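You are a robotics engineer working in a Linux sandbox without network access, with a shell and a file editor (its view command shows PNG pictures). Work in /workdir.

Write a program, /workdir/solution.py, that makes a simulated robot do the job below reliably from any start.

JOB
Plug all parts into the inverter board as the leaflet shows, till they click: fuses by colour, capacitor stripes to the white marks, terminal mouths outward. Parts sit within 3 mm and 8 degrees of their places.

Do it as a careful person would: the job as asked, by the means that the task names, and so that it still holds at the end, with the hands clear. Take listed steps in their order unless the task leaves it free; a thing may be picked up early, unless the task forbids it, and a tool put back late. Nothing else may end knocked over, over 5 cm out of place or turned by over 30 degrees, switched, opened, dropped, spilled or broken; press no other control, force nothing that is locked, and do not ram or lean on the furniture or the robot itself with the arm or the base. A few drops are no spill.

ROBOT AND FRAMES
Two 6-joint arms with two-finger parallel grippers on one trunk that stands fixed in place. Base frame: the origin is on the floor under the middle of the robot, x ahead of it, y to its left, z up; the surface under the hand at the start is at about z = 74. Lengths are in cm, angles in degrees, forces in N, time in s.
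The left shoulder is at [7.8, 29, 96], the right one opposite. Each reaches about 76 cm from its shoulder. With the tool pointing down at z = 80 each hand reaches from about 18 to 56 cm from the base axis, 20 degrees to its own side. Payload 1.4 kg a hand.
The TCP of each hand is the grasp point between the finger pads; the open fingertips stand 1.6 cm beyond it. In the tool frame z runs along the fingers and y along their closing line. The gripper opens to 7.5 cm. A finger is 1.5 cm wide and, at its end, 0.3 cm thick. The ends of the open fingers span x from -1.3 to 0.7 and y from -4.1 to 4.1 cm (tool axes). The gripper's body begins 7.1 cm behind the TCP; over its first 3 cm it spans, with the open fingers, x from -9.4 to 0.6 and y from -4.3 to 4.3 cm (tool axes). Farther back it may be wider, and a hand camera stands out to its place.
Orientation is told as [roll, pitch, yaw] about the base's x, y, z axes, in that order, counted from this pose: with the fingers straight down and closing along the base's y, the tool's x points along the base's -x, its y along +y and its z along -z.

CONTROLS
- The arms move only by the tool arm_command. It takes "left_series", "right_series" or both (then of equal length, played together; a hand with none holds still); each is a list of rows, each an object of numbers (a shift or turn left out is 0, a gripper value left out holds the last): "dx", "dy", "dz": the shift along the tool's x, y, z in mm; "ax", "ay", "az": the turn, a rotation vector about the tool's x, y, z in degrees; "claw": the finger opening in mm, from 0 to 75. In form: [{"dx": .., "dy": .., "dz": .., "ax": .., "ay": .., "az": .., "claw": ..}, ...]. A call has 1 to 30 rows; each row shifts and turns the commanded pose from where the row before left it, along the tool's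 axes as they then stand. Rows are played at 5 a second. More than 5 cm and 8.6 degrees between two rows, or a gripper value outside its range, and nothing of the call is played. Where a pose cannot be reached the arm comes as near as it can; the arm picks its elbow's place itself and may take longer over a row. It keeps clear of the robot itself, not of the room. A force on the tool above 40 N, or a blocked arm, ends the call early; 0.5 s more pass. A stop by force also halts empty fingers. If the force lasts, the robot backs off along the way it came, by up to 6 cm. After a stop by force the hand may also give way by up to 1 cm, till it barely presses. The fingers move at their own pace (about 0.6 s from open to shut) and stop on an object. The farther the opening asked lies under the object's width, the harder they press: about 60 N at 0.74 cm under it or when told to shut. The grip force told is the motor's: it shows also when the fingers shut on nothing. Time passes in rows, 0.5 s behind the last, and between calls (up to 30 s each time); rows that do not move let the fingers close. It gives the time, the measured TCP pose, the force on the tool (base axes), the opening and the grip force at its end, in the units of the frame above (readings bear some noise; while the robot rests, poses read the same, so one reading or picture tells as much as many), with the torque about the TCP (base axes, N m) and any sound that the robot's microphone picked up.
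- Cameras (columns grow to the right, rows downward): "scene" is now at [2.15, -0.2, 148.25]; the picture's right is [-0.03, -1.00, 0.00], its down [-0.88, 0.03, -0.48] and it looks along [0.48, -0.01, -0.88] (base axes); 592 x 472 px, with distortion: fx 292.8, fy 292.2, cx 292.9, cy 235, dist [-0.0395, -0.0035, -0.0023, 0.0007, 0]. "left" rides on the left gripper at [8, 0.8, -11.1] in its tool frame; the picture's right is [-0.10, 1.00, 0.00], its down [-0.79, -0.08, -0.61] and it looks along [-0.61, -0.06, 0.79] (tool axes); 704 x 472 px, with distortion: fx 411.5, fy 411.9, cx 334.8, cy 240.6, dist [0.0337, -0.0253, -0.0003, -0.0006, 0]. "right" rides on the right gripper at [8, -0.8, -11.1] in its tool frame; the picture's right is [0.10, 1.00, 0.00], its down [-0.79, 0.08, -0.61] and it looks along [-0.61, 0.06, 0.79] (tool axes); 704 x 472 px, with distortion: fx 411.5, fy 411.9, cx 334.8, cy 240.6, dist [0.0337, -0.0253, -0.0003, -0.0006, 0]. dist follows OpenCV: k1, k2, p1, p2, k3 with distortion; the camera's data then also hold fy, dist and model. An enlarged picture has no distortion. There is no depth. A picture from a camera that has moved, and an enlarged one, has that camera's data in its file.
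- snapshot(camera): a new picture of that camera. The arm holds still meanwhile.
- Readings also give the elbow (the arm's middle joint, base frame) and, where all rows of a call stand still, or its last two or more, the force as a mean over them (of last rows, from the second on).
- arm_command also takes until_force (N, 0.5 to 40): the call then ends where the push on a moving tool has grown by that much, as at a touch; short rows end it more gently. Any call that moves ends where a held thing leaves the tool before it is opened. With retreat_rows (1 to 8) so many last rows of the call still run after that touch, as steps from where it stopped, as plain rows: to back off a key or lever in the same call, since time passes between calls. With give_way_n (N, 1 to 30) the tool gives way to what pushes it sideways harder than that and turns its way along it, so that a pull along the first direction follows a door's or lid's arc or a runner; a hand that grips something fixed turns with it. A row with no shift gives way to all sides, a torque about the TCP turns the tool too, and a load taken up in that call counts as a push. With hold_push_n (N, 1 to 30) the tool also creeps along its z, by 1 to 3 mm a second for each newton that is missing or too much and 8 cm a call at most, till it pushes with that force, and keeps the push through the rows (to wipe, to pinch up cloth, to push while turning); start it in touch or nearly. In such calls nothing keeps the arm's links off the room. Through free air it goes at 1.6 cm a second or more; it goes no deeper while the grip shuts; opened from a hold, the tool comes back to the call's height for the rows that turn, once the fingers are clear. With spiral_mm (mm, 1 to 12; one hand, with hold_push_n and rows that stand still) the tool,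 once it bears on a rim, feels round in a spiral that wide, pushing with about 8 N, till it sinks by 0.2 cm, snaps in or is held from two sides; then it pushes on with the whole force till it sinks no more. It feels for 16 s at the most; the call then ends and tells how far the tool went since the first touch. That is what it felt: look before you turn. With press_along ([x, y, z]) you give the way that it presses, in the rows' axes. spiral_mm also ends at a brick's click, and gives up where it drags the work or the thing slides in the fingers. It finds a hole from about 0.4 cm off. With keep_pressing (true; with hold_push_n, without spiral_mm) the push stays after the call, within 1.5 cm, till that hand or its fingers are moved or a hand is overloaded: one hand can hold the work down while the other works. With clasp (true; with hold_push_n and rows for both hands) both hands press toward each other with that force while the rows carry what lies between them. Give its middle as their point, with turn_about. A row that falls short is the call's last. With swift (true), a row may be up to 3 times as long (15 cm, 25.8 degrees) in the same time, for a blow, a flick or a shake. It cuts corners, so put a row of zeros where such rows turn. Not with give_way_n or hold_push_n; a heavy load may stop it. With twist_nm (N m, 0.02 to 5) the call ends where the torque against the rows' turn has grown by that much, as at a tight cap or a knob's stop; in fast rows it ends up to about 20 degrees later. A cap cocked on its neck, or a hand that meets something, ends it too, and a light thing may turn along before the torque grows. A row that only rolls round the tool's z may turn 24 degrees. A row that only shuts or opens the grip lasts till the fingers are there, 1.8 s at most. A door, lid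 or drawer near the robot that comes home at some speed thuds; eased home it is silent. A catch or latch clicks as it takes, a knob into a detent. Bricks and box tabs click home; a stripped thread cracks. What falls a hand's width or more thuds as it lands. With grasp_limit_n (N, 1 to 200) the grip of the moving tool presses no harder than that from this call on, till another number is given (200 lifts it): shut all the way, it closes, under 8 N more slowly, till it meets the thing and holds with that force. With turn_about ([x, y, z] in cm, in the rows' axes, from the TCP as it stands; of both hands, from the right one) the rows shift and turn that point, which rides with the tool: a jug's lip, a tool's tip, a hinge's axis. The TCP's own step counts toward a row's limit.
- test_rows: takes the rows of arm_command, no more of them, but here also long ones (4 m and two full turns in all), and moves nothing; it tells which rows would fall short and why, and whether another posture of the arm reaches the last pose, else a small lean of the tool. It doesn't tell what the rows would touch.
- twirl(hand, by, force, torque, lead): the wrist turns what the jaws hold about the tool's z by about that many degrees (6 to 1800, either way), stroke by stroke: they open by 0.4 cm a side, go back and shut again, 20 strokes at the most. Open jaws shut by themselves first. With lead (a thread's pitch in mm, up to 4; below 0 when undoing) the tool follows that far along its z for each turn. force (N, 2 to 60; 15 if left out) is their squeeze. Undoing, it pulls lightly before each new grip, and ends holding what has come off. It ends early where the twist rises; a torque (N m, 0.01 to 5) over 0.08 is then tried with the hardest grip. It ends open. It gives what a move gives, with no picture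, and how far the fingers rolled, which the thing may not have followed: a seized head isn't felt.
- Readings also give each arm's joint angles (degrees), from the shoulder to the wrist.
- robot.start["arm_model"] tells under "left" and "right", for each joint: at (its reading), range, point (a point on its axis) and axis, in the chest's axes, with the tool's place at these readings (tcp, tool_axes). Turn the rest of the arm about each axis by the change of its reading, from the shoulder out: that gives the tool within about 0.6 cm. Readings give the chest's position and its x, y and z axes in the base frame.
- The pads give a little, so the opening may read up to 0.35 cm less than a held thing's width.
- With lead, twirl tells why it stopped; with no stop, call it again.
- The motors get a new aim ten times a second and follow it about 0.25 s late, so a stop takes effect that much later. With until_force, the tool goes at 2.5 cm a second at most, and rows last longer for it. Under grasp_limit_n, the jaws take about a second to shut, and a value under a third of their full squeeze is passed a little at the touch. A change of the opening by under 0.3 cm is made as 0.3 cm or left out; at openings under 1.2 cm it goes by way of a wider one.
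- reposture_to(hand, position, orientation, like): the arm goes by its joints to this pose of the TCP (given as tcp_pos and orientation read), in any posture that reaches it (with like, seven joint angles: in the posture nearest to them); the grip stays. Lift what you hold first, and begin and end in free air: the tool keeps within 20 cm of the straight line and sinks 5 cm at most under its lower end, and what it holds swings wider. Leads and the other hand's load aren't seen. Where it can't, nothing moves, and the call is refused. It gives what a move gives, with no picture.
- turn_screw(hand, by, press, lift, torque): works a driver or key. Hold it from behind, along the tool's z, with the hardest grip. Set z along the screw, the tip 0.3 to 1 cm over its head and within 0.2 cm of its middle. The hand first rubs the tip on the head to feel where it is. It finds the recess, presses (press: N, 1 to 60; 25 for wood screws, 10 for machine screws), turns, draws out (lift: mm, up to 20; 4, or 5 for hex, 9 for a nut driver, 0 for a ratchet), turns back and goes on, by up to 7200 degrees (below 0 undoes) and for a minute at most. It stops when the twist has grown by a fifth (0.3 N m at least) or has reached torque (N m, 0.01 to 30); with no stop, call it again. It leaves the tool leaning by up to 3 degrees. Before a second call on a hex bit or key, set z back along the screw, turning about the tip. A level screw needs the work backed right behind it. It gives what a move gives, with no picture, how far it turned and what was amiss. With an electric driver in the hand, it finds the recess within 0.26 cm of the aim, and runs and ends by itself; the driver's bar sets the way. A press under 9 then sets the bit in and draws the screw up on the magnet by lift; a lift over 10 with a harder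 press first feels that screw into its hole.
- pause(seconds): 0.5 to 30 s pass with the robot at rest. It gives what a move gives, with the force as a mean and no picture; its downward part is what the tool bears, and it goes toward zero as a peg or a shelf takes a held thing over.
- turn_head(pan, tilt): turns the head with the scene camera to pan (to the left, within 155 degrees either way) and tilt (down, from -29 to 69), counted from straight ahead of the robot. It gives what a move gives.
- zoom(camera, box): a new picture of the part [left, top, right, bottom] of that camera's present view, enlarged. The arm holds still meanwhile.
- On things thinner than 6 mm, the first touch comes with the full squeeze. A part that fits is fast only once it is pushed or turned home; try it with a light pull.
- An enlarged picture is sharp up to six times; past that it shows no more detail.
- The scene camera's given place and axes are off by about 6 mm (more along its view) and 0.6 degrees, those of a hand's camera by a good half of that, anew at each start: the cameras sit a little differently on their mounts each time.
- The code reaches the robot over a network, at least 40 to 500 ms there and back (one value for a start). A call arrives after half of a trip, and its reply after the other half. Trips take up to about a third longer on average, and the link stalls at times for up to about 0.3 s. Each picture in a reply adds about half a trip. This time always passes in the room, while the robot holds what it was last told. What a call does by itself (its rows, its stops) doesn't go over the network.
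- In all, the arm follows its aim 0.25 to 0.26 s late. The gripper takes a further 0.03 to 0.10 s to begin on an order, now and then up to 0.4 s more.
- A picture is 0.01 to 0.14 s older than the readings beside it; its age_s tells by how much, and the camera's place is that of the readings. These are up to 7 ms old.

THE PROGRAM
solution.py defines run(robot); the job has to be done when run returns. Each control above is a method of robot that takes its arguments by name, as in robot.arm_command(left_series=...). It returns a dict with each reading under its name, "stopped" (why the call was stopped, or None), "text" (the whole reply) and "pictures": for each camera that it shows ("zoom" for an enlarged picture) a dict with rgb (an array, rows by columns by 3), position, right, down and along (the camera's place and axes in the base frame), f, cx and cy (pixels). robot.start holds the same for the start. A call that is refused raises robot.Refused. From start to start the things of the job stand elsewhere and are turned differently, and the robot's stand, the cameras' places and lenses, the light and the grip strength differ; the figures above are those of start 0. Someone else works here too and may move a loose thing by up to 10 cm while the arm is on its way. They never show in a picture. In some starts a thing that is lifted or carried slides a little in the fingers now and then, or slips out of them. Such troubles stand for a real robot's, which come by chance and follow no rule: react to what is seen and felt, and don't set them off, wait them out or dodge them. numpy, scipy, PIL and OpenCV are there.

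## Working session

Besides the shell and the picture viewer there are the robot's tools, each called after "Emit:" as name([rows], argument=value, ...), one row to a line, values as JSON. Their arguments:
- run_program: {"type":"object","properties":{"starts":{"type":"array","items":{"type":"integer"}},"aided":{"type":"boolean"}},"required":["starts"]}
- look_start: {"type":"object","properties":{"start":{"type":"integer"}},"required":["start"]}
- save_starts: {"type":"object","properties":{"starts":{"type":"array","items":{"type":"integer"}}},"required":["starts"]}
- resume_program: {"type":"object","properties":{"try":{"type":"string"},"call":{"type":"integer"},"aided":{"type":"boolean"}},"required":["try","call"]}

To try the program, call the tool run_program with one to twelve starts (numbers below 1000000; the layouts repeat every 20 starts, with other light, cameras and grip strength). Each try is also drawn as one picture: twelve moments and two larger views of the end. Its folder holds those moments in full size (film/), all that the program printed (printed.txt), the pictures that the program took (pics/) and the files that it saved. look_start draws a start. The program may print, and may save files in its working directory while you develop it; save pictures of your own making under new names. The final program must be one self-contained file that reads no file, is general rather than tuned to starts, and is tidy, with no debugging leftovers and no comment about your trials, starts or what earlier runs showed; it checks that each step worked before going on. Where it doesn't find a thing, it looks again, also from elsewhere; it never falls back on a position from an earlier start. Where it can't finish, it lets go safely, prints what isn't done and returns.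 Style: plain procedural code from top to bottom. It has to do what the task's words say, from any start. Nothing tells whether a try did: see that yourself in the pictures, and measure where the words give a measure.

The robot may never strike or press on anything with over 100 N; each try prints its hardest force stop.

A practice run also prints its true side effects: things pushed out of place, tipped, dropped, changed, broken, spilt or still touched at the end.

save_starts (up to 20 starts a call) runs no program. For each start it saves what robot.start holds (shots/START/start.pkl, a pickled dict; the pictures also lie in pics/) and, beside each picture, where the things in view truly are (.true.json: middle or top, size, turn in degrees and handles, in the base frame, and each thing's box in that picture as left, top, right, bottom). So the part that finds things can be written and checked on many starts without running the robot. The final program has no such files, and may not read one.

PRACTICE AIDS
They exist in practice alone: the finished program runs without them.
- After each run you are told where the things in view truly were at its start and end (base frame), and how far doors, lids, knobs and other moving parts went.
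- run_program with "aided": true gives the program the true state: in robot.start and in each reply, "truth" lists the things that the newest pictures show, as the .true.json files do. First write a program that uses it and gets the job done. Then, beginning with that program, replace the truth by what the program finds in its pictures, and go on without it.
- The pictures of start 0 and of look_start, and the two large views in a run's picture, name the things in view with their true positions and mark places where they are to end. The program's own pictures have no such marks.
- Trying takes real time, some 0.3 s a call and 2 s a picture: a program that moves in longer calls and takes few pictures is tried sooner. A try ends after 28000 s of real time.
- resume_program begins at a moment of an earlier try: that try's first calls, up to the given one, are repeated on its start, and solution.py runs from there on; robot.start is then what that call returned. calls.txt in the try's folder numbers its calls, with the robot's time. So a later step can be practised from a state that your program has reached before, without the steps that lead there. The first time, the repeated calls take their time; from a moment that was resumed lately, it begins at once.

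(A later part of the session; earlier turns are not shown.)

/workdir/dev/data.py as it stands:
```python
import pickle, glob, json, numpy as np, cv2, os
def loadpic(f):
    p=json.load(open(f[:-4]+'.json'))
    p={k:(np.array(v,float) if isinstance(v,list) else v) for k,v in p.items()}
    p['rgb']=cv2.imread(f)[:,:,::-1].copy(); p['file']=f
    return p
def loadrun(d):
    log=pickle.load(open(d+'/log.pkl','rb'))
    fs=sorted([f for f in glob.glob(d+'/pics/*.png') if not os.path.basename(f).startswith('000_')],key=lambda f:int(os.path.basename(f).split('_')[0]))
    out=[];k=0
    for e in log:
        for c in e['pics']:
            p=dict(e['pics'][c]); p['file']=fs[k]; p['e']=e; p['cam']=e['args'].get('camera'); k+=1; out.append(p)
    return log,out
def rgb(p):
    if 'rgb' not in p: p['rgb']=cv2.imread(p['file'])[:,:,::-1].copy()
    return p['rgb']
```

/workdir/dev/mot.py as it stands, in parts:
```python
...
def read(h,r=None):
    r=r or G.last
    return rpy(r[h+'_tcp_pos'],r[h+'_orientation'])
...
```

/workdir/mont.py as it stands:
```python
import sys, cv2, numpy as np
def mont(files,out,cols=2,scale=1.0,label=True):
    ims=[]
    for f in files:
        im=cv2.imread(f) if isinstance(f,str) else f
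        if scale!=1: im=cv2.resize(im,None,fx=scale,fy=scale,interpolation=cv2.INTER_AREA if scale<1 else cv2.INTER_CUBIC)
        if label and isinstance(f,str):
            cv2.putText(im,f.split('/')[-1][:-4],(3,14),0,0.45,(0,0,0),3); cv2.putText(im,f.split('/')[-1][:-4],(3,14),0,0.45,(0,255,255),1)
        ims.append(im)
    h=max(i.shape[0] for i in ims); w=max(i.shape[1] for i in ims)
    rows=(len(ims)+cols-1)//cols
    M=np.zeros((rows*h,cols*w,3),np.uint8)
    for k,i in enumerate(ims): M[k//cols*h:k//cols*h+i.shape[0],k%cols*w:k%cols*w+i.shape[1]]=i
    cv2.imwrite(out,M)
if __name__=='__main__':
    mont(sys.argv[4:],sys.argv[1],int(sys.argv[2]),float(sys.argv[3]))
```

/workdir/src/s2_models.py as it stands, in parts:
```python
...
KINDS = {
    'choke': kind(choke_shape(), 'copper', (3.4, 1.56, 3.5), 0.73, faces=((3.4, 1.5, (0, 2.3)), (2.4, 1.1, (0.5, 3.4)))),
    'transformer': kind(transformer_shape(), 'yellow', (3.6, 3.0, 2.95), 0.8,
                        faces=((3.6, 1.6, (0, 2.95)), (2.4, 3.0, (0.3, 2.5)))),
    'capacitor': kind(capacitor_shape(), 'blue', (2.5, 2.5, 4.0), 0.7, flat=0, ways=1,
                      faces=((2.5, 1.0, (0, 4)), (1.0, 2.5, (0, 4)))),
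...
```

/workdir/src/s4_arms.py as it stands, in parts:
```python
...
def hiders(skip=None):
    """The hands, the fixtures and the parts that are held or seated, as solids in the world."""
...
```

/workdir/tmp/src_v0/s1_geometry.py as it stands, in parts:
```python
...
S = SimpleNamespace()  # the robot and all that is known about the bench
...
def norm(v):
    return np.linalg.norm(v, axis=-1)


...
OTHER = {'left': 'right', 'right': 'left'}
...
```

Emit:
run_program(starts=[0,1,2,3])

```text
start 0: the program ran to its end; ended at 1073 s after 423 calls; force stops 0; side effects: none; picture: runs/014_start0/film.png
truly, at the start (base frame, cm): smoothing capacitor middle [55.0, 34.1, 75.2], turned -141.0 degrees; smoothing capacitor middle [33.4, 14.5, 77.0], turned -91.0 degrees; smoothing capacitor middle [40.6, 14.3, 77.0], turned -91.0 degrees; heat sink middle [60.8, -27.9, 75.2], turned 28.0 degrees; drive transformer middle [71.3, -32.7, 75.5], turned -133.0 degrees; ring choke middle [56.0, 12.3, 74.8], turned -39.0 degrees; changeover relay middle [58.8, -15.0, 75.0], turned -89.0 degrees; changeover relay middle [34.6, -32.2, 76.6], turned -94.0 degrees; blade fuse middle [26.3, 27.7, 74.4], turned 128.0 degrees; blade fuse middle [49.1, 32.9, 74.4], turned -65.0 degrees; blade fuse middle [26.2, 14.6, 75.9], turned -91.0 degrees; driver module middle [54.3, -7.4, 74.6], turned -89.0 degrees; terminal plug middle [41.8, -32.6, 75.9], turned -94.0 degrees; terminal plug middle [24.6, -10.0, 74.8], turned -144.0 degrees; parts holder middle [37.1, 17.8, 74.7], turned -91.0 degrees; parts holder middle [38.4, -29.0, 74.7], turned -94.0 degrees
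truly, at the end (base frame, cm): smoothing capacitor middle [47.7, 5.4, 77.9], turned -90.0 degrees; smoothing capacitor middle [47.7, -4.1, 77.9], turned -90.0 degrees; smoothing capacitor middle [47.7, 0.7, 77.9], turned -90.0 degrees; heat sink middle [47.9, -11.0, 77.5], turned -90.0 degrees; drive transformer middle [42.3, 5.0, 77.4], turned -90.0 degrees; ring choke middle [37.7, -25.3, 76.2], turned -31.0 degrees; changeover relay middle [58.8, -15.0, 75.0], turned -89.0 degrees; changeover relay middle [34.6, -32.2, 76.6], turned -94.0 degrees; blade fuse middle [26.3, 27.7, 74.4], turned 128.0 degrees; blade fuse middle [49.1, 32.9, 74.4], turned -65.0 degrees; blade fuse middle [26.2, 14.6, 75.9], turned -91.0 degrees; driver module middle [37.5, -9.6, 78.2], turned -90.0 degrees; terminal plug middle [41.8, -32.6, 75.9], turned -94.0 degrees; terminal plug middle [24.6, -10.0, 74.8], turned -144.0 degrees; multimeter middle [28.5, 51.5, 75.1], turned -90.0 degrees; fuse tin middle [39.0, 50.5, 75.0], turned -90.0 degrees
Trying again: the grip on the choke missed
Trying again: the left hand missed the choke
Not done: choke
Trying again: the left hand missed the driver
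Not done: relay
Not done: relay
Not done: orange fuse
Not done: green fuse
Not done: yellow fuse
Not done: terminal
Not done: terminal

start 1: the program ran to its end; ended at 1192 s after 442 calls; force stops 1, the hardest at 40 N; side effects: none; picture: runs/014_start1/film.png
truly, at the start (base frame, cm): smoothing capacitor middle [65.2, 32.8, 75.2], turned 64.0 degrees; smoothing capacitor middle [34.7, 24.3, 77.0], turned -92.0 degrees; smoothing capacitor middle [41.9, 24.1, 77.0], turned -92.0 degrees; heat sink middle [56.2, -5.1, 75.2], turned 2.0 degrees; drive transformer middle [61.8, -21.5, 75.5], turned 130.0 degrees; ring choke middle [57.1, 10.2, 74.8], turned 21.0 degrees; changeover relay middle [25.5, -4.2, 75.0], turned 6.0 degrees; changeover relay middle [28.8, 7.7, 75.0], turned 64.0 degrees; blade fuse middle [34.8, 37.4, 74.4], turned 166.0 degrees; blade fuse middle [48.5, 44.7, 74.4], turned -22.0 degrees; blade fuse middle [27.5, 24.5, 75.9], turned -92.0 degrees; driver module middle [27.4, 16.4, 74.6], turned 36.0 degrees; terminal plug middle [44.4, -20.9, 75.9], turned -90.0 degrees; terminal plug middle [30.0, -20.8, 75.9], turned -90.0 degrees; parts holder middle [38.4, 27.6, 74.7], turned -92.0 degrees; parts holder middle [40.9, -17.5, 74.7], turned -90.0 degrees
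truly, at the end (base frame, cm): smoothing capacitor middle [47.7, 15.5, 77.9], turned -90.0 degrees; smoothing capacitor middle [47.7, 10.7, 77.9], turned -90.0 degrees; smoothing capacitor middle [47.7, 5.9, 77.9], turned -90.0 degrees; heat sink middle [56.2, -5.1, 75.2], turned 2.0 degrees; drive transformer middle [42.3, 15.0, 77.4], turned -90.0 degrees; ring choke middle [37.9, -18.9, 76.2], turned 180.0 degrees; changeover relay middle [25.5, -4.2, 75.0], turned 6.0 degrees; changeover relay middle [28.8, 7.7, 75.0], turned 64.0 degrees; blade fuse middle [34.8, 37.4, 74.4], turned 166.0 degrees; blade fuse middle [48.5, 44.7, 74.4], turned -22.0 degrees; blade fuse middle [27.5, 24.5, 75.9], turned -92.0 degrees; driver module middle [27.4, 16.4, 74.6], turned 36.0 degrees; terminal plug middle [44.4, -20.9, 75.9], turned -90.0 degrees; terminal plug middle [30.0, -20.8, 75.9], turned -90.0 degrees; multimeter middle [28.5, 61.5, 75.1], turned -90.0 degrees; tray middle [34.5, 49.0, 75.1], turned -90.0 degrees
Trying again: the grip on the choke missed
Trying again: the right hand missed the choke
Not done: choke
Trying again: the grip on the transformer missed
Trying again: the grip on the transformer missed
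Trying again: the left arm was stopped: stopped in row 3 (left hand): the force on the tool passed its limit at 40 N (the readings are from after the stop); the commanded pose is now the measured one
Trying again: the grip on the capacitor missed
Trying again: the grip on the capacitor missed
Trying again: the grip on the capacitor missed
Trying again: the grip on the capacitor missed
Trying again: the grip on the capacitor missed
Trying again: the grip on the capacitor missed
Trying again: the grip on the capacitor missed
Trying again: the right hand missed the capacitor
Trying again: the grip on the capacitor missed
Trying again: the grip on the capacitor missed
Trying again: the grip on the capacitor missed
Trying again: the grip on the capacitor missed
Not done: heat sink
Not done: driver
Not done: relay
Not done: relay
Not done: orange fuse
Not done: green fuse
Not done: yellow fuse
Not done: terminal
Not done: terminal

start 2: the program ran to its end; ended at 938 s after 401 calls; force stops 0; side effects: none; picture: runs/014_start2/film.png
truly, at the start (base frame, cm): smoothing capacitor middle [60.5, 14.2, 75.2], turned -82.0 degrees; smoothing capacitor middle [36.9, 11.8, 77.0], turned -90.0 degrees; smoothing capacitor middle [44.1, 11.8, 77.0], turned -90.0 degrees; heat sink middle [58.8, -30.4, 75.2], turned 80.0 degrees; drive transformer middle [29.4, -10.0, 75.5], turned -174.0 degrees; ring choke middle [33.3, 24.6, 74.8], turned 78.0 degrees; changeover relay middle [56.5, 4.8, 75.0], turned 75.0 degrees; changeover relay middle [54.0, -19.6, 75.0], turned -93.0 degrees; blade fuse middle [29.7, 18.6, 75.9], turned -90.0 degrees; blade fuse middle [53.9, 26.8, 74.4], turned 126.0 degrees; blade fuse middle [25.7, 4.7, 74.4], turned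 62.0 degrees; driver module middle [55.7, -6.0, 74.6], turned 87.0 degrees; terminal plug middle [43.2, -37.8, 75.9], turned -93.0 degrees; terminal plug middle [28.8, -36.9, 75.9], turned -93.0 degrees; parts holder middle [40.5, 15.2, 74.7], turned -90.0 degrees; parts holder middle [39.8, -34.1, 74.7], turned -93.0 degrees
truly, at the end (base frame, cm): smoothing capacitor middle [60.5, 14.2, 75.2], turned -82.0 degrees; smoothing capacitor middle [47.7, -9.1, 77.9], turned -90.0 degrees; smoothing capacitor middle [44.1, 11.8, 77.0], turned -90.0 degrees; heat sink middle [58.8, -30.4, 75.2], turned 80.0 degrees; drive transformer middle [42.3, 0.0, 77.4], turned -90.0 degrees; ring choke middle [37.4, 18.7, 76.2], turned 0.0 degrees; changeover relay middle [56.5, 4.8, 75.0], turned 75.0 degrees; changeover relay middle [54.0, -19.6, 75.0], turned -93.0 degrees; blade fuse middle [29.7, 18.6, 75.9], turned -90.0 degrees; blade fuse middle [53.9, 26.8, 74.4], turned 126.0 degrees; blade fuse middle [25.7, 4.7, 74.4], turned 62.0 degrees; driver module middle [55.7, -6.0, 74.6], turned 87.0 degrees; terminal plug middle [43.2, -37.8, 75.9], turned -93.0 degrees; terminal plug middle [28.8, -36.9, 75.9], turned -93.0 degrees; multimeter middle [28.5, 46.5, 75.1], turned -90.0 degrees; fuse tin middle [39.0, 45.5, 75.0], turned -90.0 degrees
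Trying again: the right hand missed the choke
Trying again: the right hand missed the choke
Trying again: the right hand missed the choke
Trying again: the right hand missed the choke
Trying again: the right hand missed the choke
Trying again: the right hand missed the choke
Not done: choke
Trying again: the right hand missed the transformer
Trying again: the right hand missed the transformer
Trying again: the right hand missed the transformer
Trying again: the right hand missed the transformer
Not done: capacitor
Not done: capacitor
Not done: heat sink
Not done: driver
Not done: relay
Not done: relay
Not done: orange fuse
Not done: green fuse
Not done: yellow fuse
Not done: terminal
Not done: terminal

start 3: the program ran to its end; ended at 1108 s after 400 calls; force stops 0; side effects: none; picture: runs/014_start3/film.png
truly, at the start (base frame, cm): smoothing capacitor middle [51.3, 28.6, 77.0], turned -90.0 degrees; smoothing capacitor middle [30.9, 15.3, 75.2], turned 156.0 degrees; smoothing capacitor middle [44.1, 21.8, 77.0], turned -90.0 degrees; heat sink middle [55.5, -10.1, 75.2], turned 71.0 degrees; drive transformer middle [73.2, -25.2, 75.5], turned -169.0 degrees; ring choke middle [28.5, 1.6, 74.8], turned 37.0 degrees; changeover relay middle [57.8, -19.4, 75.0], turned -110.0 degrees; changeover relay middle [30.1, -11.3, 75.0], turned -144.0 degrees; blade fuse middle [29.7, 28.6, 75.9], turned -90.0 degrees; blade fuse middle [36.6, 35.5, 74.4], turned 57.0 degrees; blade fuse middle [25.6, 14.1, 74.4], turned -137.0 degrees; driver module middle [34.5, -20.7, 76.4], turned -85.0 degrees; terminal plug middle [42.3, -26.9, 75.9], turned -85.0 degrees; terminal plug middle [28.0, -28.2, 75.9], turned -85.0 degrees; parts holder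 middle [40.5, 25.2, 74.7], turned -90.0 degrees; parts holder middle [38.4, -23.8, 74.7], turned -85.0 degrees
truly, at the end (base frame, cm): smoothing capacitor middle [47.7, 0.9, 77.9], turned -90.0 degrees; smoothing capacitor middle [47.7, 10.5, 77.9], turned -90.0 degrees; smoothing capacitor middle [47.7, 5.7, 77.9], turned -90.0 degrees; heat sink middle [55.5, -10.1, 75.2], turned 71.0 degrees; drive transformer middle [42.3, 10.0, 77.4], turned -90.0 degrees; ring choke middle [25.4, -4.1, 74.8], turned 28.0 degrees; changeover relay middle [57.8, -19.4, 75.0], turned -110.0 degrees; changeover relay middle [30.1, -11.3, 75.0], turned -144.0 degrees; blade fuse middle [29.7, 28.6, 75.9], turned -90.0 degrees; blade fuse middle [36.6, 35.5, 74.4], turned 57.0 degrees; blade fuse middle [25.6, 14.1, 74.4], turned -137.0 degrees; driver module middle [34.5, -20.7, 76.4], turned -85.0 degrees; terminal plug middle [42.3, -26.9, 75.9], turned -85.0 degrees; terminal plug middle [28.0, -28.2, 75.9], turned -85.0 degrees; multimeter middle [28.5, 56.5, 75.1], turned -90.0 degrees; tray middle [34.5, 44.0, 75.1], turned -90.0 degrees
Trying again: the grip on the choke missed
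Trying again: the right arm did not arrive
Trying again: the grip on the choke missed
Trying again: the right arm did not arrive
Trying again: the left hand missed the choke
Not done: choke
Trying again: no transformer is within reach
Trying again: the transformer is not where it was
Trying again: the left hand missed the capacitor
Not done: heat sink
Not done: driver
Not done: relay
Not done: relay
Not done: orange fuse
Not done: green fuse
Not done: yellow fuse
Not done: terminal
Not done: terminal
```

```bash
cd /workdir; head -75 runs/014_start0/out.txt | cut -c1-200
```

```text
[63 102s]   found yellow fuse 1.19 [27 28 74] up [0.04 1.00 .06] yaw 130
[63 102s]   found terminal 1.15 [25 -9.51 75] up [1.00 -.01 -.01] yaw 37
[63 102s]   found relay 1.13 [59 -15 75] up [-.00 1.00 -.01] yaw -88
[63 102s]   found capacitor 1.12 [55 35 75] up [1.00 -.00 .00] yaw 40
[63 102s]   found driver 1.08 [54 -6.93 75] up [0.04 1.00 -.01] yaw -90
[63 102s]   found transformer 1.08 [72 -32 75] up [0.01 1.00 -.00] yaw -132
[63 102s]   found terminal 1.08 [42 -32 76] up [0.01 .01 1.00] yaw -93
[63 102s]   found capacitor 1.07 [34 15 77] up [0.01 -.00 1.00] yaw -98
[63 102s]   found capacitor 1.05 [41 15 77] up [0.01 -.00 1.00] yaw -91
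[63 102s]   found relay 1.04 [35 -32 77] up [0.01 .01 1.00] yaw -94
[63 102s]   found green fuse 1.03 [49 33 74] up [-.00 1.00 .04] yaw -65
[63 102s]   found heat sink 0.97 [62 -28 75] up [-.00 1.00 .01] yaw 28
[63 102s]   found choke 0.96 [56 12 75] up [-.00 1.00 .01] yaw -39
[63 102s]   found orange fuse 0.93 [26 15 76] up [0.02 -.00 1.00] yaw -91
[63 102s]   survey done; missing set()
[63 102s] FETCH choke left cost 2.91 at [56 12 75] lean 0.85 w 3.40
[65 158s]   examine choke 1.06 [-.12 .02 -.24 1.26 -.31 -1.24]
[67 164s]   close_in [0.16 .07 -.35 -.35 .29 -.12] F=[-2  1  2]
[68 165s]   close_in [0.28 .45 -.41 -.99 .24 -.30] F=[-5  2  2]
[68 165s]   gripped 4.90 of 3.40
[70 168s] TROUBLE the grip on the choke missed
[72 172s] FETCH choke left cost 4.04 at [56 13 75] lean 1.43 w 3.40
[74 175s]   examine choke 1.06 [0.13 -.00 .18 .51 -.47 -.45]
[76 181s]   close_in [0.11 .09 -.28 -.28 .01 .08] F=[1 1 1]
[77 183s]   close_in [0.11 -.01 -.09 -.16 -.05 -.05] F=[-4  2  2]
[78 184s]   gripped 2.95 of 3.40
[80 187s]   held choke gap 2.95 0.88 [-.06 -.06 -.09 -.01 .25 -.03] rival 0.89 [-.00 -.02 .01 .14 -.01 .00]
[80 187s] OPTIONS choke left direct 12.05 handover 4.09 limit 12.05
[82 191s]   held choke gap 2.95 0.50 [0.01 .01 -.00 .14 -.10 .04] rival 0.50 [0.00 .00 -.00 .12 .00 -.00]
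[82 191s]   lay at [24 -3.60 75] up [0.00 1.00 .00] lean 0.15
[86 206s] FETCH choke right cost 2.56 at [24 -3.60 75] lean 0.00 w 3.40
[89 217s]   examine choke 1.04 [0.04 -.00 -.57 .45 .74 .01]
[91 223s]   close_in [0.08 .10 .12 -.19 .10 -.09] F=[0 0 2]
[92 224s]   gripped 3.28 of 3.40
[94 227s]   held choke gap 3.28 0.78 [-.01 -.02 .03 .05 -.12 -.10] rival 0.79 [-.00 .00 -.01 .40 .01 .01]
[94 227s] OPTIONS choke right direct 15.05 handover 2.59 limit 15.05
[96 234s]   held choke gap 3.28 0.46 [-.00 .02 -.01 -.10 .06 .05] rival 0.41 [0.00 -.23 .21 -3.97 .07 .06]
[96 234s]   lay at [38 -25 76] up [0.00 1.00 .00] lean 0.25
[100 249s] FETCH choke right cost 2.56 at [38 -25 76] lean 0.00 w 3.40
[102 252s]   examine choke 0.93 [-.26 .00 .26 .69 -.69 1.22]
[104 257s]   close_in [0.14 .06 .02 .06 .05 -.16] F=[-1  1  3]
[105 258s]   gripped 3.24 of 3.40
[107 261s]   held choke gap 3.24 0.63 [-.00 .04 -.05 .19 .04 .02] rival 0.66 [-.03 .21 .10 4.95 .02 -.01]
[107 261s] OPTIONS choke right direct 18.05 handover 2.73 limit 18.05
[109 266s]   held choke gap 3.24 0.58 [-.01 -.01 -.00 .08 .01 .01] rival 0.59 [0.02 .12 .03 4.71 .01 .02]
[111 274s]   taker sees 0.47 [-.02 -.15 .01 .09 .01 .58] q [21 38 91 64 62 74] [55 11 150 -42 86 -87]
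[113 279s]   close_in [0.61 -1.23 -.39 1.84 1.56 -.53] F=[-5  8  5]
[113 279s]   taken 2.05 of 1.10 F=[-5  8  5]
[115 282s] TROUBLE the left hand missed the choke
[116 284s]   lay at [38 -25 76] up [0.00 1.00 .00] lean 0.35
[121 305s] FETCH choke right cost 2.56 at [38 -25 76] lean 0.00 w 3.40
[123 308s]   examine choke 0.94 [-.25 -.05 .11 -.81 -.15 1.84]
[125 313s]   close_in [0.07 .13 .10 -.02 .00 -.08] F=[-1  1  3]
[126 315s]   gripped 3.24 of 3.40
[128 317s]   held choke gap 3.24 0.54 [-.01 .05 -.05 .06 .10 .08] rival 0.56 [0.00 .07 .04 .17 .04 .03]
[128 317s]   lay at [38 -25 76] up [0.00 1.00 .00] lean 0.15
[132 330s] FETCH choke right cost 2.56 at [38 -25 76] lean 0.00 w 3.40
[134 332s]   examine choke 0.94 [-.20 -.06 .19 -.07 2.71 .67]
[136 338s]   close_in [0.08 .10 .02 -.03 .08 .02] F=[ 0 -1  2]
[137 339s]   gripped 3.24 of 3.40
[139 342s]   held choke gap 3.24 0.61 [0.02 .03 -.05 .00 .18 .16] rival 0.61 [-.00 -.04 -.04 .16 .00 -.01]
[139 342s] OPTIONS choke right direct 24.05 handover 2.61 limit 24.05
[141 347s]   held choke gap 3.24 0.53 [-.02 -.02 -.01 -.09 .00 -.02] rival 0.60 [-.03 .22 .10 6.04 -.01 -.02]
[141 347s]   lay at [38 -25 76] up [0.00 1.00 .00] lean 0.14
[145 363s] FETCH choke right cost 2.56 at [38 -25 76] lean 0.00 w 3.40
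[147 366s]   examine choke 0.92 [-.23 -.01 .26 .35 .63 1.01]
[149 371s]   close_in [-.04 .12 .06 .03 .02 -.04] F=[1 0 2]
[150 373s]   gripped 3.28 of 3.40
[152 375s]   held choke gap 3.28 0.59 [-.01 .07 -.07 .14 .18 .17] rival 0.67 [-.02 .11 .07 1.37 .07 -.01]
[152 375s] OPTIONS choke right direct 27.05 handover 2.59 limit 27.05
[154 382s]   held choke gap 3.28 0.52 [0.01 .01 -.02 -.12 -.23 -.16] rival 0.59 [0.01 -.13 .00 -7.11 .15 .17]
[154 382s]   lay at [38 -25 76] up [0.00 1.00 .00] lean 1.41
[158 398s] FETCH choke right cost 2.56 at [38 -25 76] lean 0.00 w 3.40
[160 400s]   examine choke 0.91 [-.17 -.01 -.08 .42 -.08 1.68]
[162 406s]   close_in [0.10 -.01 .01 -.12 .11 .06] F=[ 1 -1  3]
```

```bash
cd /workdir; export OMP_NUM_THREADS=1; R=runs/014_start0; rm -f tmp/m.png; python3 mont.py tmp/m.png 4 0.9 $R/o0065* $R/o0074* $R/o0080* $R/o0082* $R/o0094* $R/o0096* $R/o0109* $R/o0111*; grep -hE "LAND|PRESS|seat|=====" runs/014_start0/out.txt | cut -c1-210 | head -60
```

```text
[185 466s] ===== choke False real 695
[219 553s]   seat [0.05 .02 -.01 .04 .06 -.01] q [38 48 72 57 88 -52] lean 1.13
[221 557s]  LAND 0 aim [0.00 .00] drift [0.00 .00] place [-.00 -.01 .13 .03 -.12 -.07] pin 0.80 read [0.04 -.05 .03] u [-.99 .14] F=[0 1 6]
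[223 560s]  PRESS 12 place [0.00 -.02 .11 -.01 -.24 -.17] read [0.10 .02 -.16] F=[-3  2 11] False
[225 563s]  PRESS 22 place [0.04 -.01 -.00 -.18 -.17 -.28] read [0.08 .01 -.45] F=[-2  1 20] True
[228 568s] ===== transformer True real 863
[239 605s]   seat [0.04 .06 -.06 .01 .01 .04] q [27 64 45 73 91 72] lean 1.05
[241 610s]  LAND 0 aim [0.00 .00] drift [0.00 .00] place [0.25 -.03 .73 -.25 .02 -.03] pin 0.70 read [0.28 -.03 .66] u [-.64 -.77] F=[ 6  2 12]
[244 617s]  LAND 1 aim [0.00 .00] drift [0.17 -.02] place [0.17 .03 .73 -.19 .05 -.36] pin 0.70 read [0.20 .06 .68] u [-.64 -.77] F=[ 6  2 12]
[247 623s]  LAND 2 aim [0.00 .00] drift [0.24 -.01] place [-.12 -.03 .65 .09 -.15 -.29] pin 0.70 read [0.08 .08 .60] u [-.64 -.77] F=[ 2  1 10]
[249 627s]  PRESS 12 place [-.07 -.03 .05 .08 .12 -.35] read [0.05 -.04 -.18] F=[ 2  1 17] True
[252 633s] ===== capacitor True real 988
[261 661s]   seat [-.04 .08 -.16 -.11 .21 -.04] q [30 62 48 68 89 90] lean 0.39
[263 666s]  LAND 0 aim [0.00 .00] drift [0.00 .00] place [-.27 .21 .69 -.37 .20 .13] pin 0.70 read [-.24 .21 .62] u [0.82 -.57] F=[-2  4  9]
[266 672s]  LAND 1 aim [0.00 .00] drift [-.19 .15] place [-.08 -.01 .57 -.49 .07 .27] pin 0.70 read [-.03 -.00 .50] u [0.82 -.57] F=[2 0 8]
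[268 676s]  PRESS 12 place [-.12 -.08 .14 -.62 .60 -.01] read [-.23 .09 -.09] F=[-6  3 14] False
[270 680s]  PRESS 22 place [-.34 .11 -.65 -.95 .77 .33] read [-.34 .11 -.65] F=[-4  2 21] True
[273 686s] ===== capacitor True real 1092
[294 743s]   seat [-.01 .10 .05 .02 -.01 -.09] q [41 64 42 57 98 24] lean 19.46
[296 748s]  LAND 0 aim [0.00 .00] drift [0.00 .00] place [0.11 -.03 .64 .03 -.35 .11] pin 0.70 read [0.12 -.08 .53] u [0.36 -.93] F=[2 3 8]
[298 751s]  PRESS 12 place [0.00 .05 -.02 .18 .02 .38] read [-.00 -.15 -.19] F=[-4 -3 15] True
[301 757s] ===== capacitor True real 1219
[323 813s]   seat [0.08 -.13 -.14 -.36 -.00 -.10] q [41 69 35 53 68 -45] lean 28.85
[325 817s]  LAND 0 aim [0.00 .00] drift [0.00 .00] place [-1.01 .05 .29 -.57 25 .08] pin 0.80 read [-.93 .00 .21] u [-1.00 .07] F=[ 6 -3  9]
[327 820s]  PRESS 12 place [-.93 -.09 -.23 -1.16 25 -.36] read [-.93 -.09 -.23] F=[ 0  2 15] False
[329 823s]  PRESS 22 place [-1.18 -.44 -.69 -2.27 26 -.73] read [-1.18 -.44 -.69] F=[ 2 -1 21] True
[332 830s] ===== heat sink True real 1353
[378 950s]   seat [0.04 -.15 -.06 -.22 -.06 -.10] q [49 46 75 37 72 -37] lean 25.02
[410 1047s]   seat [-.04 .03 .01 .10 -.07 .04] q [38 36 92 54 91 -54] lean 0.23
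[412 1051s]  LAND 0 aim [0.00 .00] drift [0.00 .00] place [0.06 -.23 .67 -.17 .03 -.23] pin 0.73 read [-.02 -.22 .64] u [1.00 .07] F=[-2  1  9]
[415 1057s]  LAND 1 aim [0.00 .00] drift [0.04 -.16] place [0.09 .04 .56 .17 -.25 .11] pin 0.73 read [-.02 -.00 .52] u [1.00 .07] F=[1 1 8]
[417 1060s]  PRESS 12 place [0.04 .04 .33 .22 -.02 .13] read [-.15 -.06 .20] F=[ 0  1 15] False
[419 1063s]  PRESS 22 place [0.02 .02 -.04 -.09 -.05 .20] read [-.08 -.25 -.29] F=[ 0  2 26] True
[422 1068s] ===== driver True real 1750
```

View /workdir/tmp/m.png

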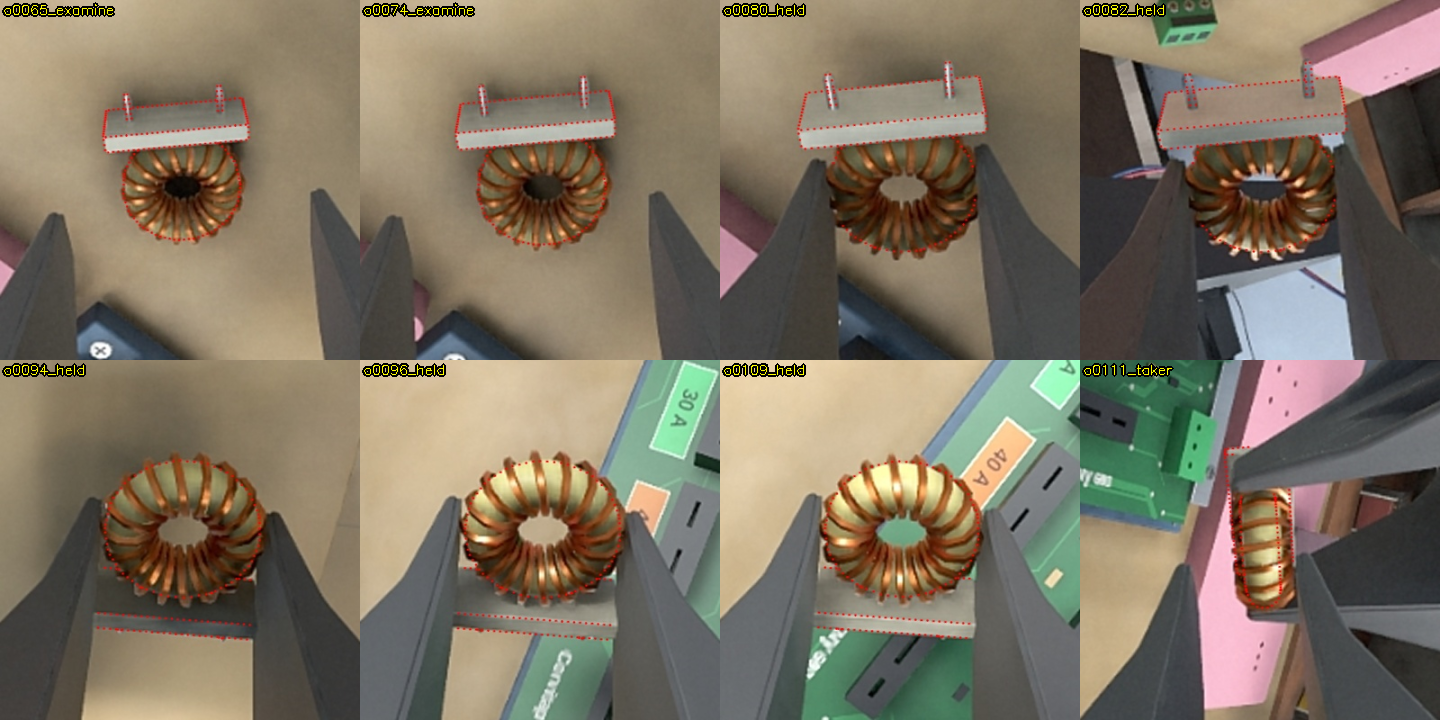

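```bash
cd /workdir; for s in 0 1 2 3; do echo "--- $s"; grep -B4 -E "TROUBLE" runs/014_start$s/out.txt | grep -E "close_in|TROUBLE|taker sees|gripped|taken|text" | cut -c1-170 | head -$([ $s = 1 ] && echo 44 || echo 22); done
```

```text
--- 0
[67 164s]   close_in [0.16 .07 -.35 -.35 .29 -.12] F=[-2  1  2]
[68 165s]   close_in [0.28 .45 -.41 -.99 .24 -.30] F=[-5  2  2]
[68 165s]   gripped 4.90 of 3.40
[70 168s] TROUBLE the grip on the choke missed
[111 274s]   taker sees 0.47 [-.02 -.15 .01 .09 .01 .58] q [21 38 91 64 62 74] [55 11 150 -42 86 -87]
[113 279s]   close_in [0.61 -1.23 -.39 1.84 1.56 -.53] F=[-5  8  5]
[113 279s]   taken 2.05 of 1.10 F=[-5  8  5]
[115 282s] TROUBLE the left hand missed the choke
[346 872s]   taker sees 0.71 [-.22 .19 -.15 .81 1.92 1.36] q [26 40 94 47 47 59] [62 4.32 137 -.21 106 -86]
[348 876s]   close_in [0.31 -.04 -.15 .01 .54 -.39] F=[-6  5  4]
[349 878s]   close_in [0.25 .02 -.14 -.04 .75 -.23] F=[-3  7  3]
[350 880s]   taken 0.00 of 1.16 F=[-4  3  3]
[352 883s] TROUBLE the left hand missed the driver
--- 1
[69 168s]   close_in [-.07 -.08 -.30 .02 .15 -.27] F=[-9  4  2]
[70 170s]   close_in [-.29 .28 -.43 -.39 -.19 .30] F=[-8  3  2]
[70 170s]   gripped 4.90 of 3.40
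[72 174s] TROUBLE the grip on the choke missed
[85 201s]   taker sees 0.40 [0.12 .13 .10 -.47 .08 .10] q [29 39 89 55 37 -97] [32 5.14 157 -36 53 -108]
[87 206s]   close_in [0.19 .82 -.32 -1.34 .34 .96] F=[-5 -9  5]
[88 208s]   close_in [0.12 .83 -.27 -1.28 .26 1.63] F=[-3 -8  6]
[88 208s]   taken 2.07 of 1.10 F=[-3 -8  6]
[90 211s] TROUBLE the right hand missed the choke
[189 488s]   close_in [-.07 -.03 -.29 .17 -.01 .24] F=[-11  -3   2]
[190 490s]   close_in [-.31 -.27 -.39 .39 -.49 .17] F=[-7  0  1]
[190 490s]   gripped 5.05 of 3.60
[192 494s] TROUBLE the grip on the transformer missed
[197 504s]   close_in [-.13 -.25 -.31 .47 -.47 .14] F=[-12  -3   0]
[198 506s]   close_in [-.41 -.34 -.39 .56 -.83 .05] F=[-6 -1  1]
[198 506s]   gripped 5.05 of 3.60
[200 509s] TROUBLE the grip on the transformer missed
[261 658s]   text: heard: snap | stops so far: 1, the hardest at 40 N | stopped in row 3 (left hand): the force on the tool passed its limit at 40 N (the readings are fro
[261 658s] TROUBLE the left arm was stopped: stopped in row 3 (left hand): the force on the tool passed its limit at 40 N (the readings are from after the stop); the comm
[312 809s]   close_in [-.83 .75 -.32 -.95 -.80 .44] F=[ 4  0 -1]
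[312 809s]   gripped 4.05 of 2.50
[313 810s]   text: stops so far: 1, the hardest at 40 N
[314 812s]   text: stops so far: 1, the hardest at 40 N
[314 812s] TROUBLE the grip on the capacitor missed
[319 829s]   close_in [-.64 .64 -.55 -.72 -.92 .32] F=[1 0 2]
[319 829s]   gripped 4.05 of 2.50
[320 830s]   text: stops so far: 1, the hardest at 40 N
[321 832s]   text: stops so far: 1, the hardest at 40 N
[321 832s] TROUBLE the grip on the capacitor missed
[326 848s]   close_in [-.62 .56 -.59 -.65 -.73 .19] F=[1 0 1]
[326 848s]   gripped 4.05 of 2.50
[327 849s]   text: stops so far: 1, the hardest at 40 N
[328 851s]   text: stops so far: 1, the hardest at 40 N
[328 851s] TROUBLE the grip on the capacitor missed
[334 870s]   close_in [-.34 .56 -.74 -.37 -.61 -.15] F=[ 3 -1 -1]
[334 870s]   gripped 4.05 of 2.50
[335 871s]   text: stops so far: 1, the hardest at 40 N
[336 873s]   text: stops so far: 1, the hardest at 40 N
[336 873s] TROUBLE the grip on the capacitor missed
[341 889s]   close_in [-1.31 .20 -.52 -.80 -.80 1.47] F=[1 0 2]
[341 889s]   gripped 4.05 of 2.50
[342 891s]   text: stops so far: 1, the hardest at 40 N
[343 892s]   text: stops so far: 1, the hardest at 40 N
[343 892s] TROUBLE the grip on the capacitor missed
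--- 2
[83 193s]   taker sees 0.43 [-.05 -.11 -.04 .11 -.06 -.32] q [30 23 106 49 58 -95] [61 12 151 -45 94 -91]
[85 198s]   close_in [0.16 -.18 -.29 .26 .31 .06] F=[-7 -7  6]
[86 199s]   close_in [0.10 -.22 -.21 .57 .25 .17] F=[-5 -7  6]
[87 201s]   taken 0.00 of 1.10 F=[-4 -5  6]
[89 204s] TROUBLE the right hand missed the choke
[107 253s]   taker sees 0.46 [-.03 -.04 -.02 .15 .04 -.11] q [14 34 109 40 41 70] [60 8.75 134 -7.87 94 -99]
[109 257s]   close_in [0.20 .61 -.43 -1.18 .51 .13] F=[-8 -8  5]
[110 259s]   close_in [0.20 .53 -.35 -1.15 .53 .12] F=[-6 -9  4]
[110 259s]   taken 2.08 of 1.10 F=[-6 -9  4]
[112 262s] TROUBLE the right hand missed the choke
[156 362s]   taker sees 0.47 [-.03 -.01 -.02 .18 -.06 -.19] q [13 34 109 41 41 69] [60 8.78 133 -7.68 93 -99]
[158 366s]   close_in [0.16 .68 -.35 -1.32 .56 .34] F=[-7 -9  5]
[159 368s]   close_in [0.13 .62 -.32 -1.30 .63 .26] F=[-6 -9  4]
[159 368s]   taken 2.08 of 1.10 F=[-6 -9  4]
[161 371s] TROUBLE the right hand missed the choke
[179 415s]   taker sees 0.49 [-.18 .17 -.04 -.14 -.09 -.20] q [14 34 110 41 42 70] [60 8.30 135 -9.09 93 -99]
[181 419s]   close_in [0.14 .62 -.20 -1.04 .22 .35] F=[-7 -8  5]
[182 421s]   close_in [0.11 .57 -.18 -1.04 .18 .40] F=[-6 -9  4]
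[182 421s]   taken 2.08 of 1.10 F=[-6 -9  4]
[184 424s] TROUBLE the right hand missed the choke
[201 465s]   taker sees 0.47 [-.16 .22 -.04 .14 -.07 -.07] q [14 34 110 41 41 70] [60 7.73 135 -8.32 93 -100]
[203 469s]   close_in [0.03 .93 -.35 -1.90 .22 .29] F=[-7 -8  5]
--- 3
[84 223s]   text: right hand out of reach, approached as far as the arm can: row 1 (row 1: the arm would meet the robot's body; short by 1.4 cm and 2.0 degrees)
[84 223s]   close_in [0.10 -.02 -3.62 -.05 .19 .01] F=[ 3  4 -1]
[84 223s]   gripped 4.87 of 3.40
[86 226s] TROUBLE the grip on the choke missed
[88 231s] TROUBLE the right arm did not arrive
[94 243s]   text: right hand out of reach, approached as far as the arm can: row 8 (row 8: the arm would meet the robot's body; short by 0.7 cm and 0.0 degrees)
[94 243s]   close_in [-1.13 -1.57 -3.72 4.05 -3.08 1.20] F=[0 0 4]
[94 243s]   gripped 4.87 of 3.40
[96 247s] TROUBLE the grip on the choke missed
[98 252s] TROUBLE the right arm did not arrive
[176 443s]   taker sees 0.35 [-.00 .03 .01 .11 -.01 .02] q [28 40 87 59 57 87] [44 3.83 160 -42 75 -93]
[177 447s]   close_in [0.23 -.42 -.18 .62 .60 -.31] F=[-3  7  6]
[178 449s]   close_in [0.18 -.38 -.17 .55 .49 -.27] F=[-3  6  2]
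[179 450s]   taken 0.00 of 1.10 F=[-3  5  2]
[181 454s] TROUBLE the left hand missed the choke
[189 481s] TROUBLE no transformer is within reach
[216 555s] TROUBLE the transformer is not where it was
[352 941s]   taker sees 0.71 [0.09 .07 .06 -1.49 -.05 .37] q [26 30 96 59 51 -82] [37 19 147 -43 47 -96]
[354 946s]   close_in [0.29 -.60 -.49 .50 .35 -.73] F=[-2  8  5]
[355 948s]   close_in [0.30 -.56 -.48 .49 .49 -.66] F=[-3  7  1]
[355 948s]   taken 3.61 of 2.50 F=[-3  7  1]
[357 951s] TROUBLE the left hand missed the capacitor
```

```bash
cd /workdir; export OMP_NUM_THREADS=1; cat >> dev/lib.py <<'E'
def moves(d):
    out={}
    with open(d+'/moves.pkl','rb') as f:
        while True:
            try: n,st,stop=pickle.load(f); out[n]=st
            except EOFError: return out
def pic_at(d,n):
    """Picture of call n with its state restored into S."""
    ps=sorted(glob.glob(d+'/p[0-9]*.pkl')); fs=sorted([f for f in glob.glob(d+'/pics/*.png') if not os.path.basename(f).startswith('000_')],key=lambda f:int(os.path.basename(f).split('_')[0]))
    k=[int(os.path.basename(f)[1:-4]) for f in ps].index(n); t=pickle.load(open(ps[k],'rb')); p=t[0]
    same=[f for f in fs if norm(np.array(json.load(open(f[:-4]+'.json'))['position'])-p['position'])<1e-3 and abs(json.load(open(f[:-4]+'.json'))['f']-p['f'])<.5 and norm(np.array(json.load(open(f[:-4]+'.json'))['along'])-p['along'])<1e-4] if 0 else None
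    tt=[i for i,f in enumerate(ps) if True]; uniq=[]; 
    cl=[l.split() for l in open(d+'/calls.txt')]
    p['file']=None; p['tools'],parts,S.board,_,S.balance,S.fixtures=t[1:7]
    for f in fs:
        j=json.load(open(f[:-4]+'.json'))
        if 'position' in j and norm(np.array(j['position'])-p['position'])<.006 and norm(np.array(j['along'])-p['along'])<2e-3 and abs(j.get('f',j.get('fx',0))-p['f'])<1: p['file']=f; break
    rgb(p); S.parts=[SimpleNamespace(name=a,kind=KINDS[a],pose=T,hand=h,hold=H,seated=s,firm=True,laid=0) for a,T,h,H,s in parts]
    globals()['tool']=lambda h:p['tools'][h][0]; globals()['gap']=lambda h:p['tools'][h][1]
    p['hiders']=hiders(); return p
E
cat > tmp/q3.py <<'E'
exec(open('/workdir/dev/lib.py').read())
for s,h,a,b in((2,'right',106,111),(0,'left',110,114),(3,'left',175,180),(1,'left',310,313),(1,'left',339,342),(0,'left',64,69)):
    M=moves('runs/014_start%d'%s); print(s,h)
    for n in range(a,b):
        if n in M: q,aim,g,F=M[n][h]; print('  ',n,q.round(1),'aim-q',(aim-q).round(2),g,F,'other',(M[n][OTHER[h]][1]-M[n][OTHER[h]][0]).round(1))
E
python3 tmp/q3.py; cat runs/014_start0/pics/0*_left.json | tail -1 | cut -c1-600; sed -n 60,64p runs/014_start0/calls.txt | cut -c1-200
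```

```text
2 right
   106 [ 60.1   8.7 133.6  -7.9  93.5 -98.6] aim-q [ 0.5   0.5   0.91 -1.    0.74 -0.73] 2.1 [2.0, 0.7, 3.1] other [ 0.2  1.1 -0.3 -0.9 -1.5 -0.3]
   108 [ 60.7   8.1 133.6  -7.7  94.5 -99.2] aim-q [ 0.45 -1.31  0.96 -1.23  0.5  -0.74] 2.1 [3.9, 3.1, -0.8] other [ 0.2  1.  -0.3 -1.  -1.5 -0.3]
   109 [ 59.5  16.  131.  -12.3  94.3 -99.8] aim-q [-0.31  2.02 -1.78 -2.02 -1.35 -0.75] 2.09 [-8.0, -7.9, 5.0] other [ 1.2  0.5 -0.3  1.7 -5.5 -0.3]
   110 [ 59.6  16.2 130.8 -12.3  94.3 -99.8] aim-q [ 0.07  1.8  -1.54 -2.01 -1.38 -0.75] 2.08 [-5.5, -9.0, 4.4] other [ 1.2  0.4 -0.3  1.8 -5.4 -0.2]
0 left
   110 [ 55.   10.7 149.7 -42.4  85.6 -86.8] aim-q [ 0.96  0.57  0.9  -1.12 -0.09 -0.41] 2.05 [0.4, 0.1, 4.2] other [ 0.2  0.9 -0.3  0.1 -1.3  0.9]
   112 [ 55.   10.3 150.  -42.9  85.9 -86.8] aim-q [ 1.06 -1.35  0.62 -0.66  1.15  0.08] 2.05 [3.5, -3.0, -2.7] other [ 0.3  0.8 -0.2  0.1 -1.2  0.9]
   113 [ 55.8  19.7 144.4 -45.   87.7 -86.1] aim-q [ 0.67  1.02 -1.41 -1.54 -0.34  0.23] 2.05 [-4.6, 8.3, 5.4] other [ 0.9  0.5 -0.2  1.1 -4.2  0.6]
3 left
   175 [ 43.8   3.8 160.3 -42.2  75.1 -92.6] aim-q [ 0.28  0.8   0.9  -1.23 -0.63 -0.71] 2.05 [1.0, 0.1, 3.2] other [-0.2  1.  -0.9  0.6 -0.9 -0.6]
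   177 [ 45.6  15.  154.9 -47.8  77.4 -91.6] aim-q [ 0.6   1.1  -1.51 -0.94  0.26  0.48] 2.05 [-3.3, 7.2, 6.1] other [ 1.1  0.5 -0.9  0.9 -3.9 -0.6]
   178 [ 45.6  15.  154.9 -47.8  77.3 -91.6] aim-q [ 0.56  0.08 -1.5  -0.92 -1.17 -0.07] 2.04 [-2.8, 6.5, 1.9] other [ 1.1  0.5 -0.9  0.9 -3.8 -0.6]
   179 [ 45.6  15.  154.6 -49.1  77.3 -91.6] aim-q [ 0.54  0.07 -1.21  0.37 -1.16 -0.07] 0.0 [-3.0, 5.3, 2.2] other [ 1.1  0.4 -0.8  0.8 -3.9 -0.6]
1 left
   310 [-61.4   5.1  94.3  80.7  90.2  -0.2] aim-q [-0.   -1.28  0.93 -0.08  0.48 -0.35] 3.38 [1.9, 1.1, 0.2] other [1.2 0.4 0.4 0.6 0.7 0.9]
   311 [-61.4   5.1  94.3  80.7  90.2  -0.2] aim-q [ 0.02 -1.27  0.94 -0.08  0.46 -0.35] 3.38 [1.4, 2.1, -0.2] other [ 1.4  0.1  2.4 -1.4 -0.7  1. ]
   312 [-61.4   5.1  94.3  80.7  90.2  -0.2] aim-q [ 0.03 -1.27  0.94 -0.09  0.45 -0.34] 3.38 [2.9, 1.2, 0.4] other [ 1.2 -1.8  2.2 -0.6 -0.1  0.7]
1 left
   340 [-61.7   4.6  94.2  80.8  90.4  -0.4] aim-q [ 0.27 -0.84  0.95 -0.21  0.3  -0.16] 3.38 [1.0, 1.5, 0.4] other [ 1.2  0.1  0.7  0.2  0.1 -0.4]
   341 [-61.7   4.6  94.3  80.8  90.4  -0.4] aim-q [ 0.26 -0.79  0.91 -0.18  0.3  -0.16] 3.38 [0.7, 0.0, -1.0] other [ 0.6  0.2  2.4 -1.2  0.6 -0.1]
0 left
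   64 [  23.1   65.4   43.6   67.8   88.6 -105. ] aim-q [-0.01  1.31  0.61 -0.5  -0.46 -0.65] 4.9 [0.6, -0.5, 2.1] other [-0.3 -0.8  0.   0.3  0.5 -0.5]
   66 [  23.4   68.3   39.4   70.8   89.6 -105.5] aim-q [ 0.6   0.95 -0.15  0.07  0.82 -0.75] 4.9 [-10.7, 5.1, -0.8] other [-0.2 -0.8  0.   0.3  0.5 -0.6]
   67 [  23.5   69.6   45.1   63.6   89.9 -105.7] aim-q [ 0.49  1.45  0.66 -0.54  0.58 -0.58] 4.9 [-2.2, 1.3, 1.9] other [-0.2 -0.8  0.1  0.2  0.5 -0.6]
   68 [  23.4   70.2   43.7   63.9   89.6 -105.6] aim-q [ 0.17  0.82  0.6  -0.15 -0.67 -0.12] 4.9 [-5.0, 2.1, 1.9] other [-0.2 -0.8  0.1  0.3  0.5 -0.6]
{"position": [22.25, 15.31, 107.7], "right": [0.1049, 0.9945, 0.0067], "down": [0.7782, -0.0862, 0.6221], "along": [0.6193, -0.06, -0.7829], "f": 411.5, "cx": 334.8, "cy": 240.6, "fy": 411.9, "dist": [0.0337, -0.0253, -0.0003, -0.0006, 0], "model": "radial", "age_s": 0.034}{"position": [34.05, 13.36, 97.78], "right": [0.8025, 0.5966, 0.0099], "down": [0.3736, -0.5152, 0.7714], "along": [0.4653, -0.6153, -0.6362], "f": 411.5, "cx": 334.8, "cy": 240.6, "fy": 411.9, "dist": [0.0337, -0.0253, -0.0003, -0.0006, 0], "model": "radial", "age_s": 0.038}{"position": [35.3, 3.95, 101.74], "right": [0.241
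60 137.9 s zoom
61 141.4 s zoom
62 145.5 s zoom
63 147.6 s zoom
64 158.0 s arm_command
```

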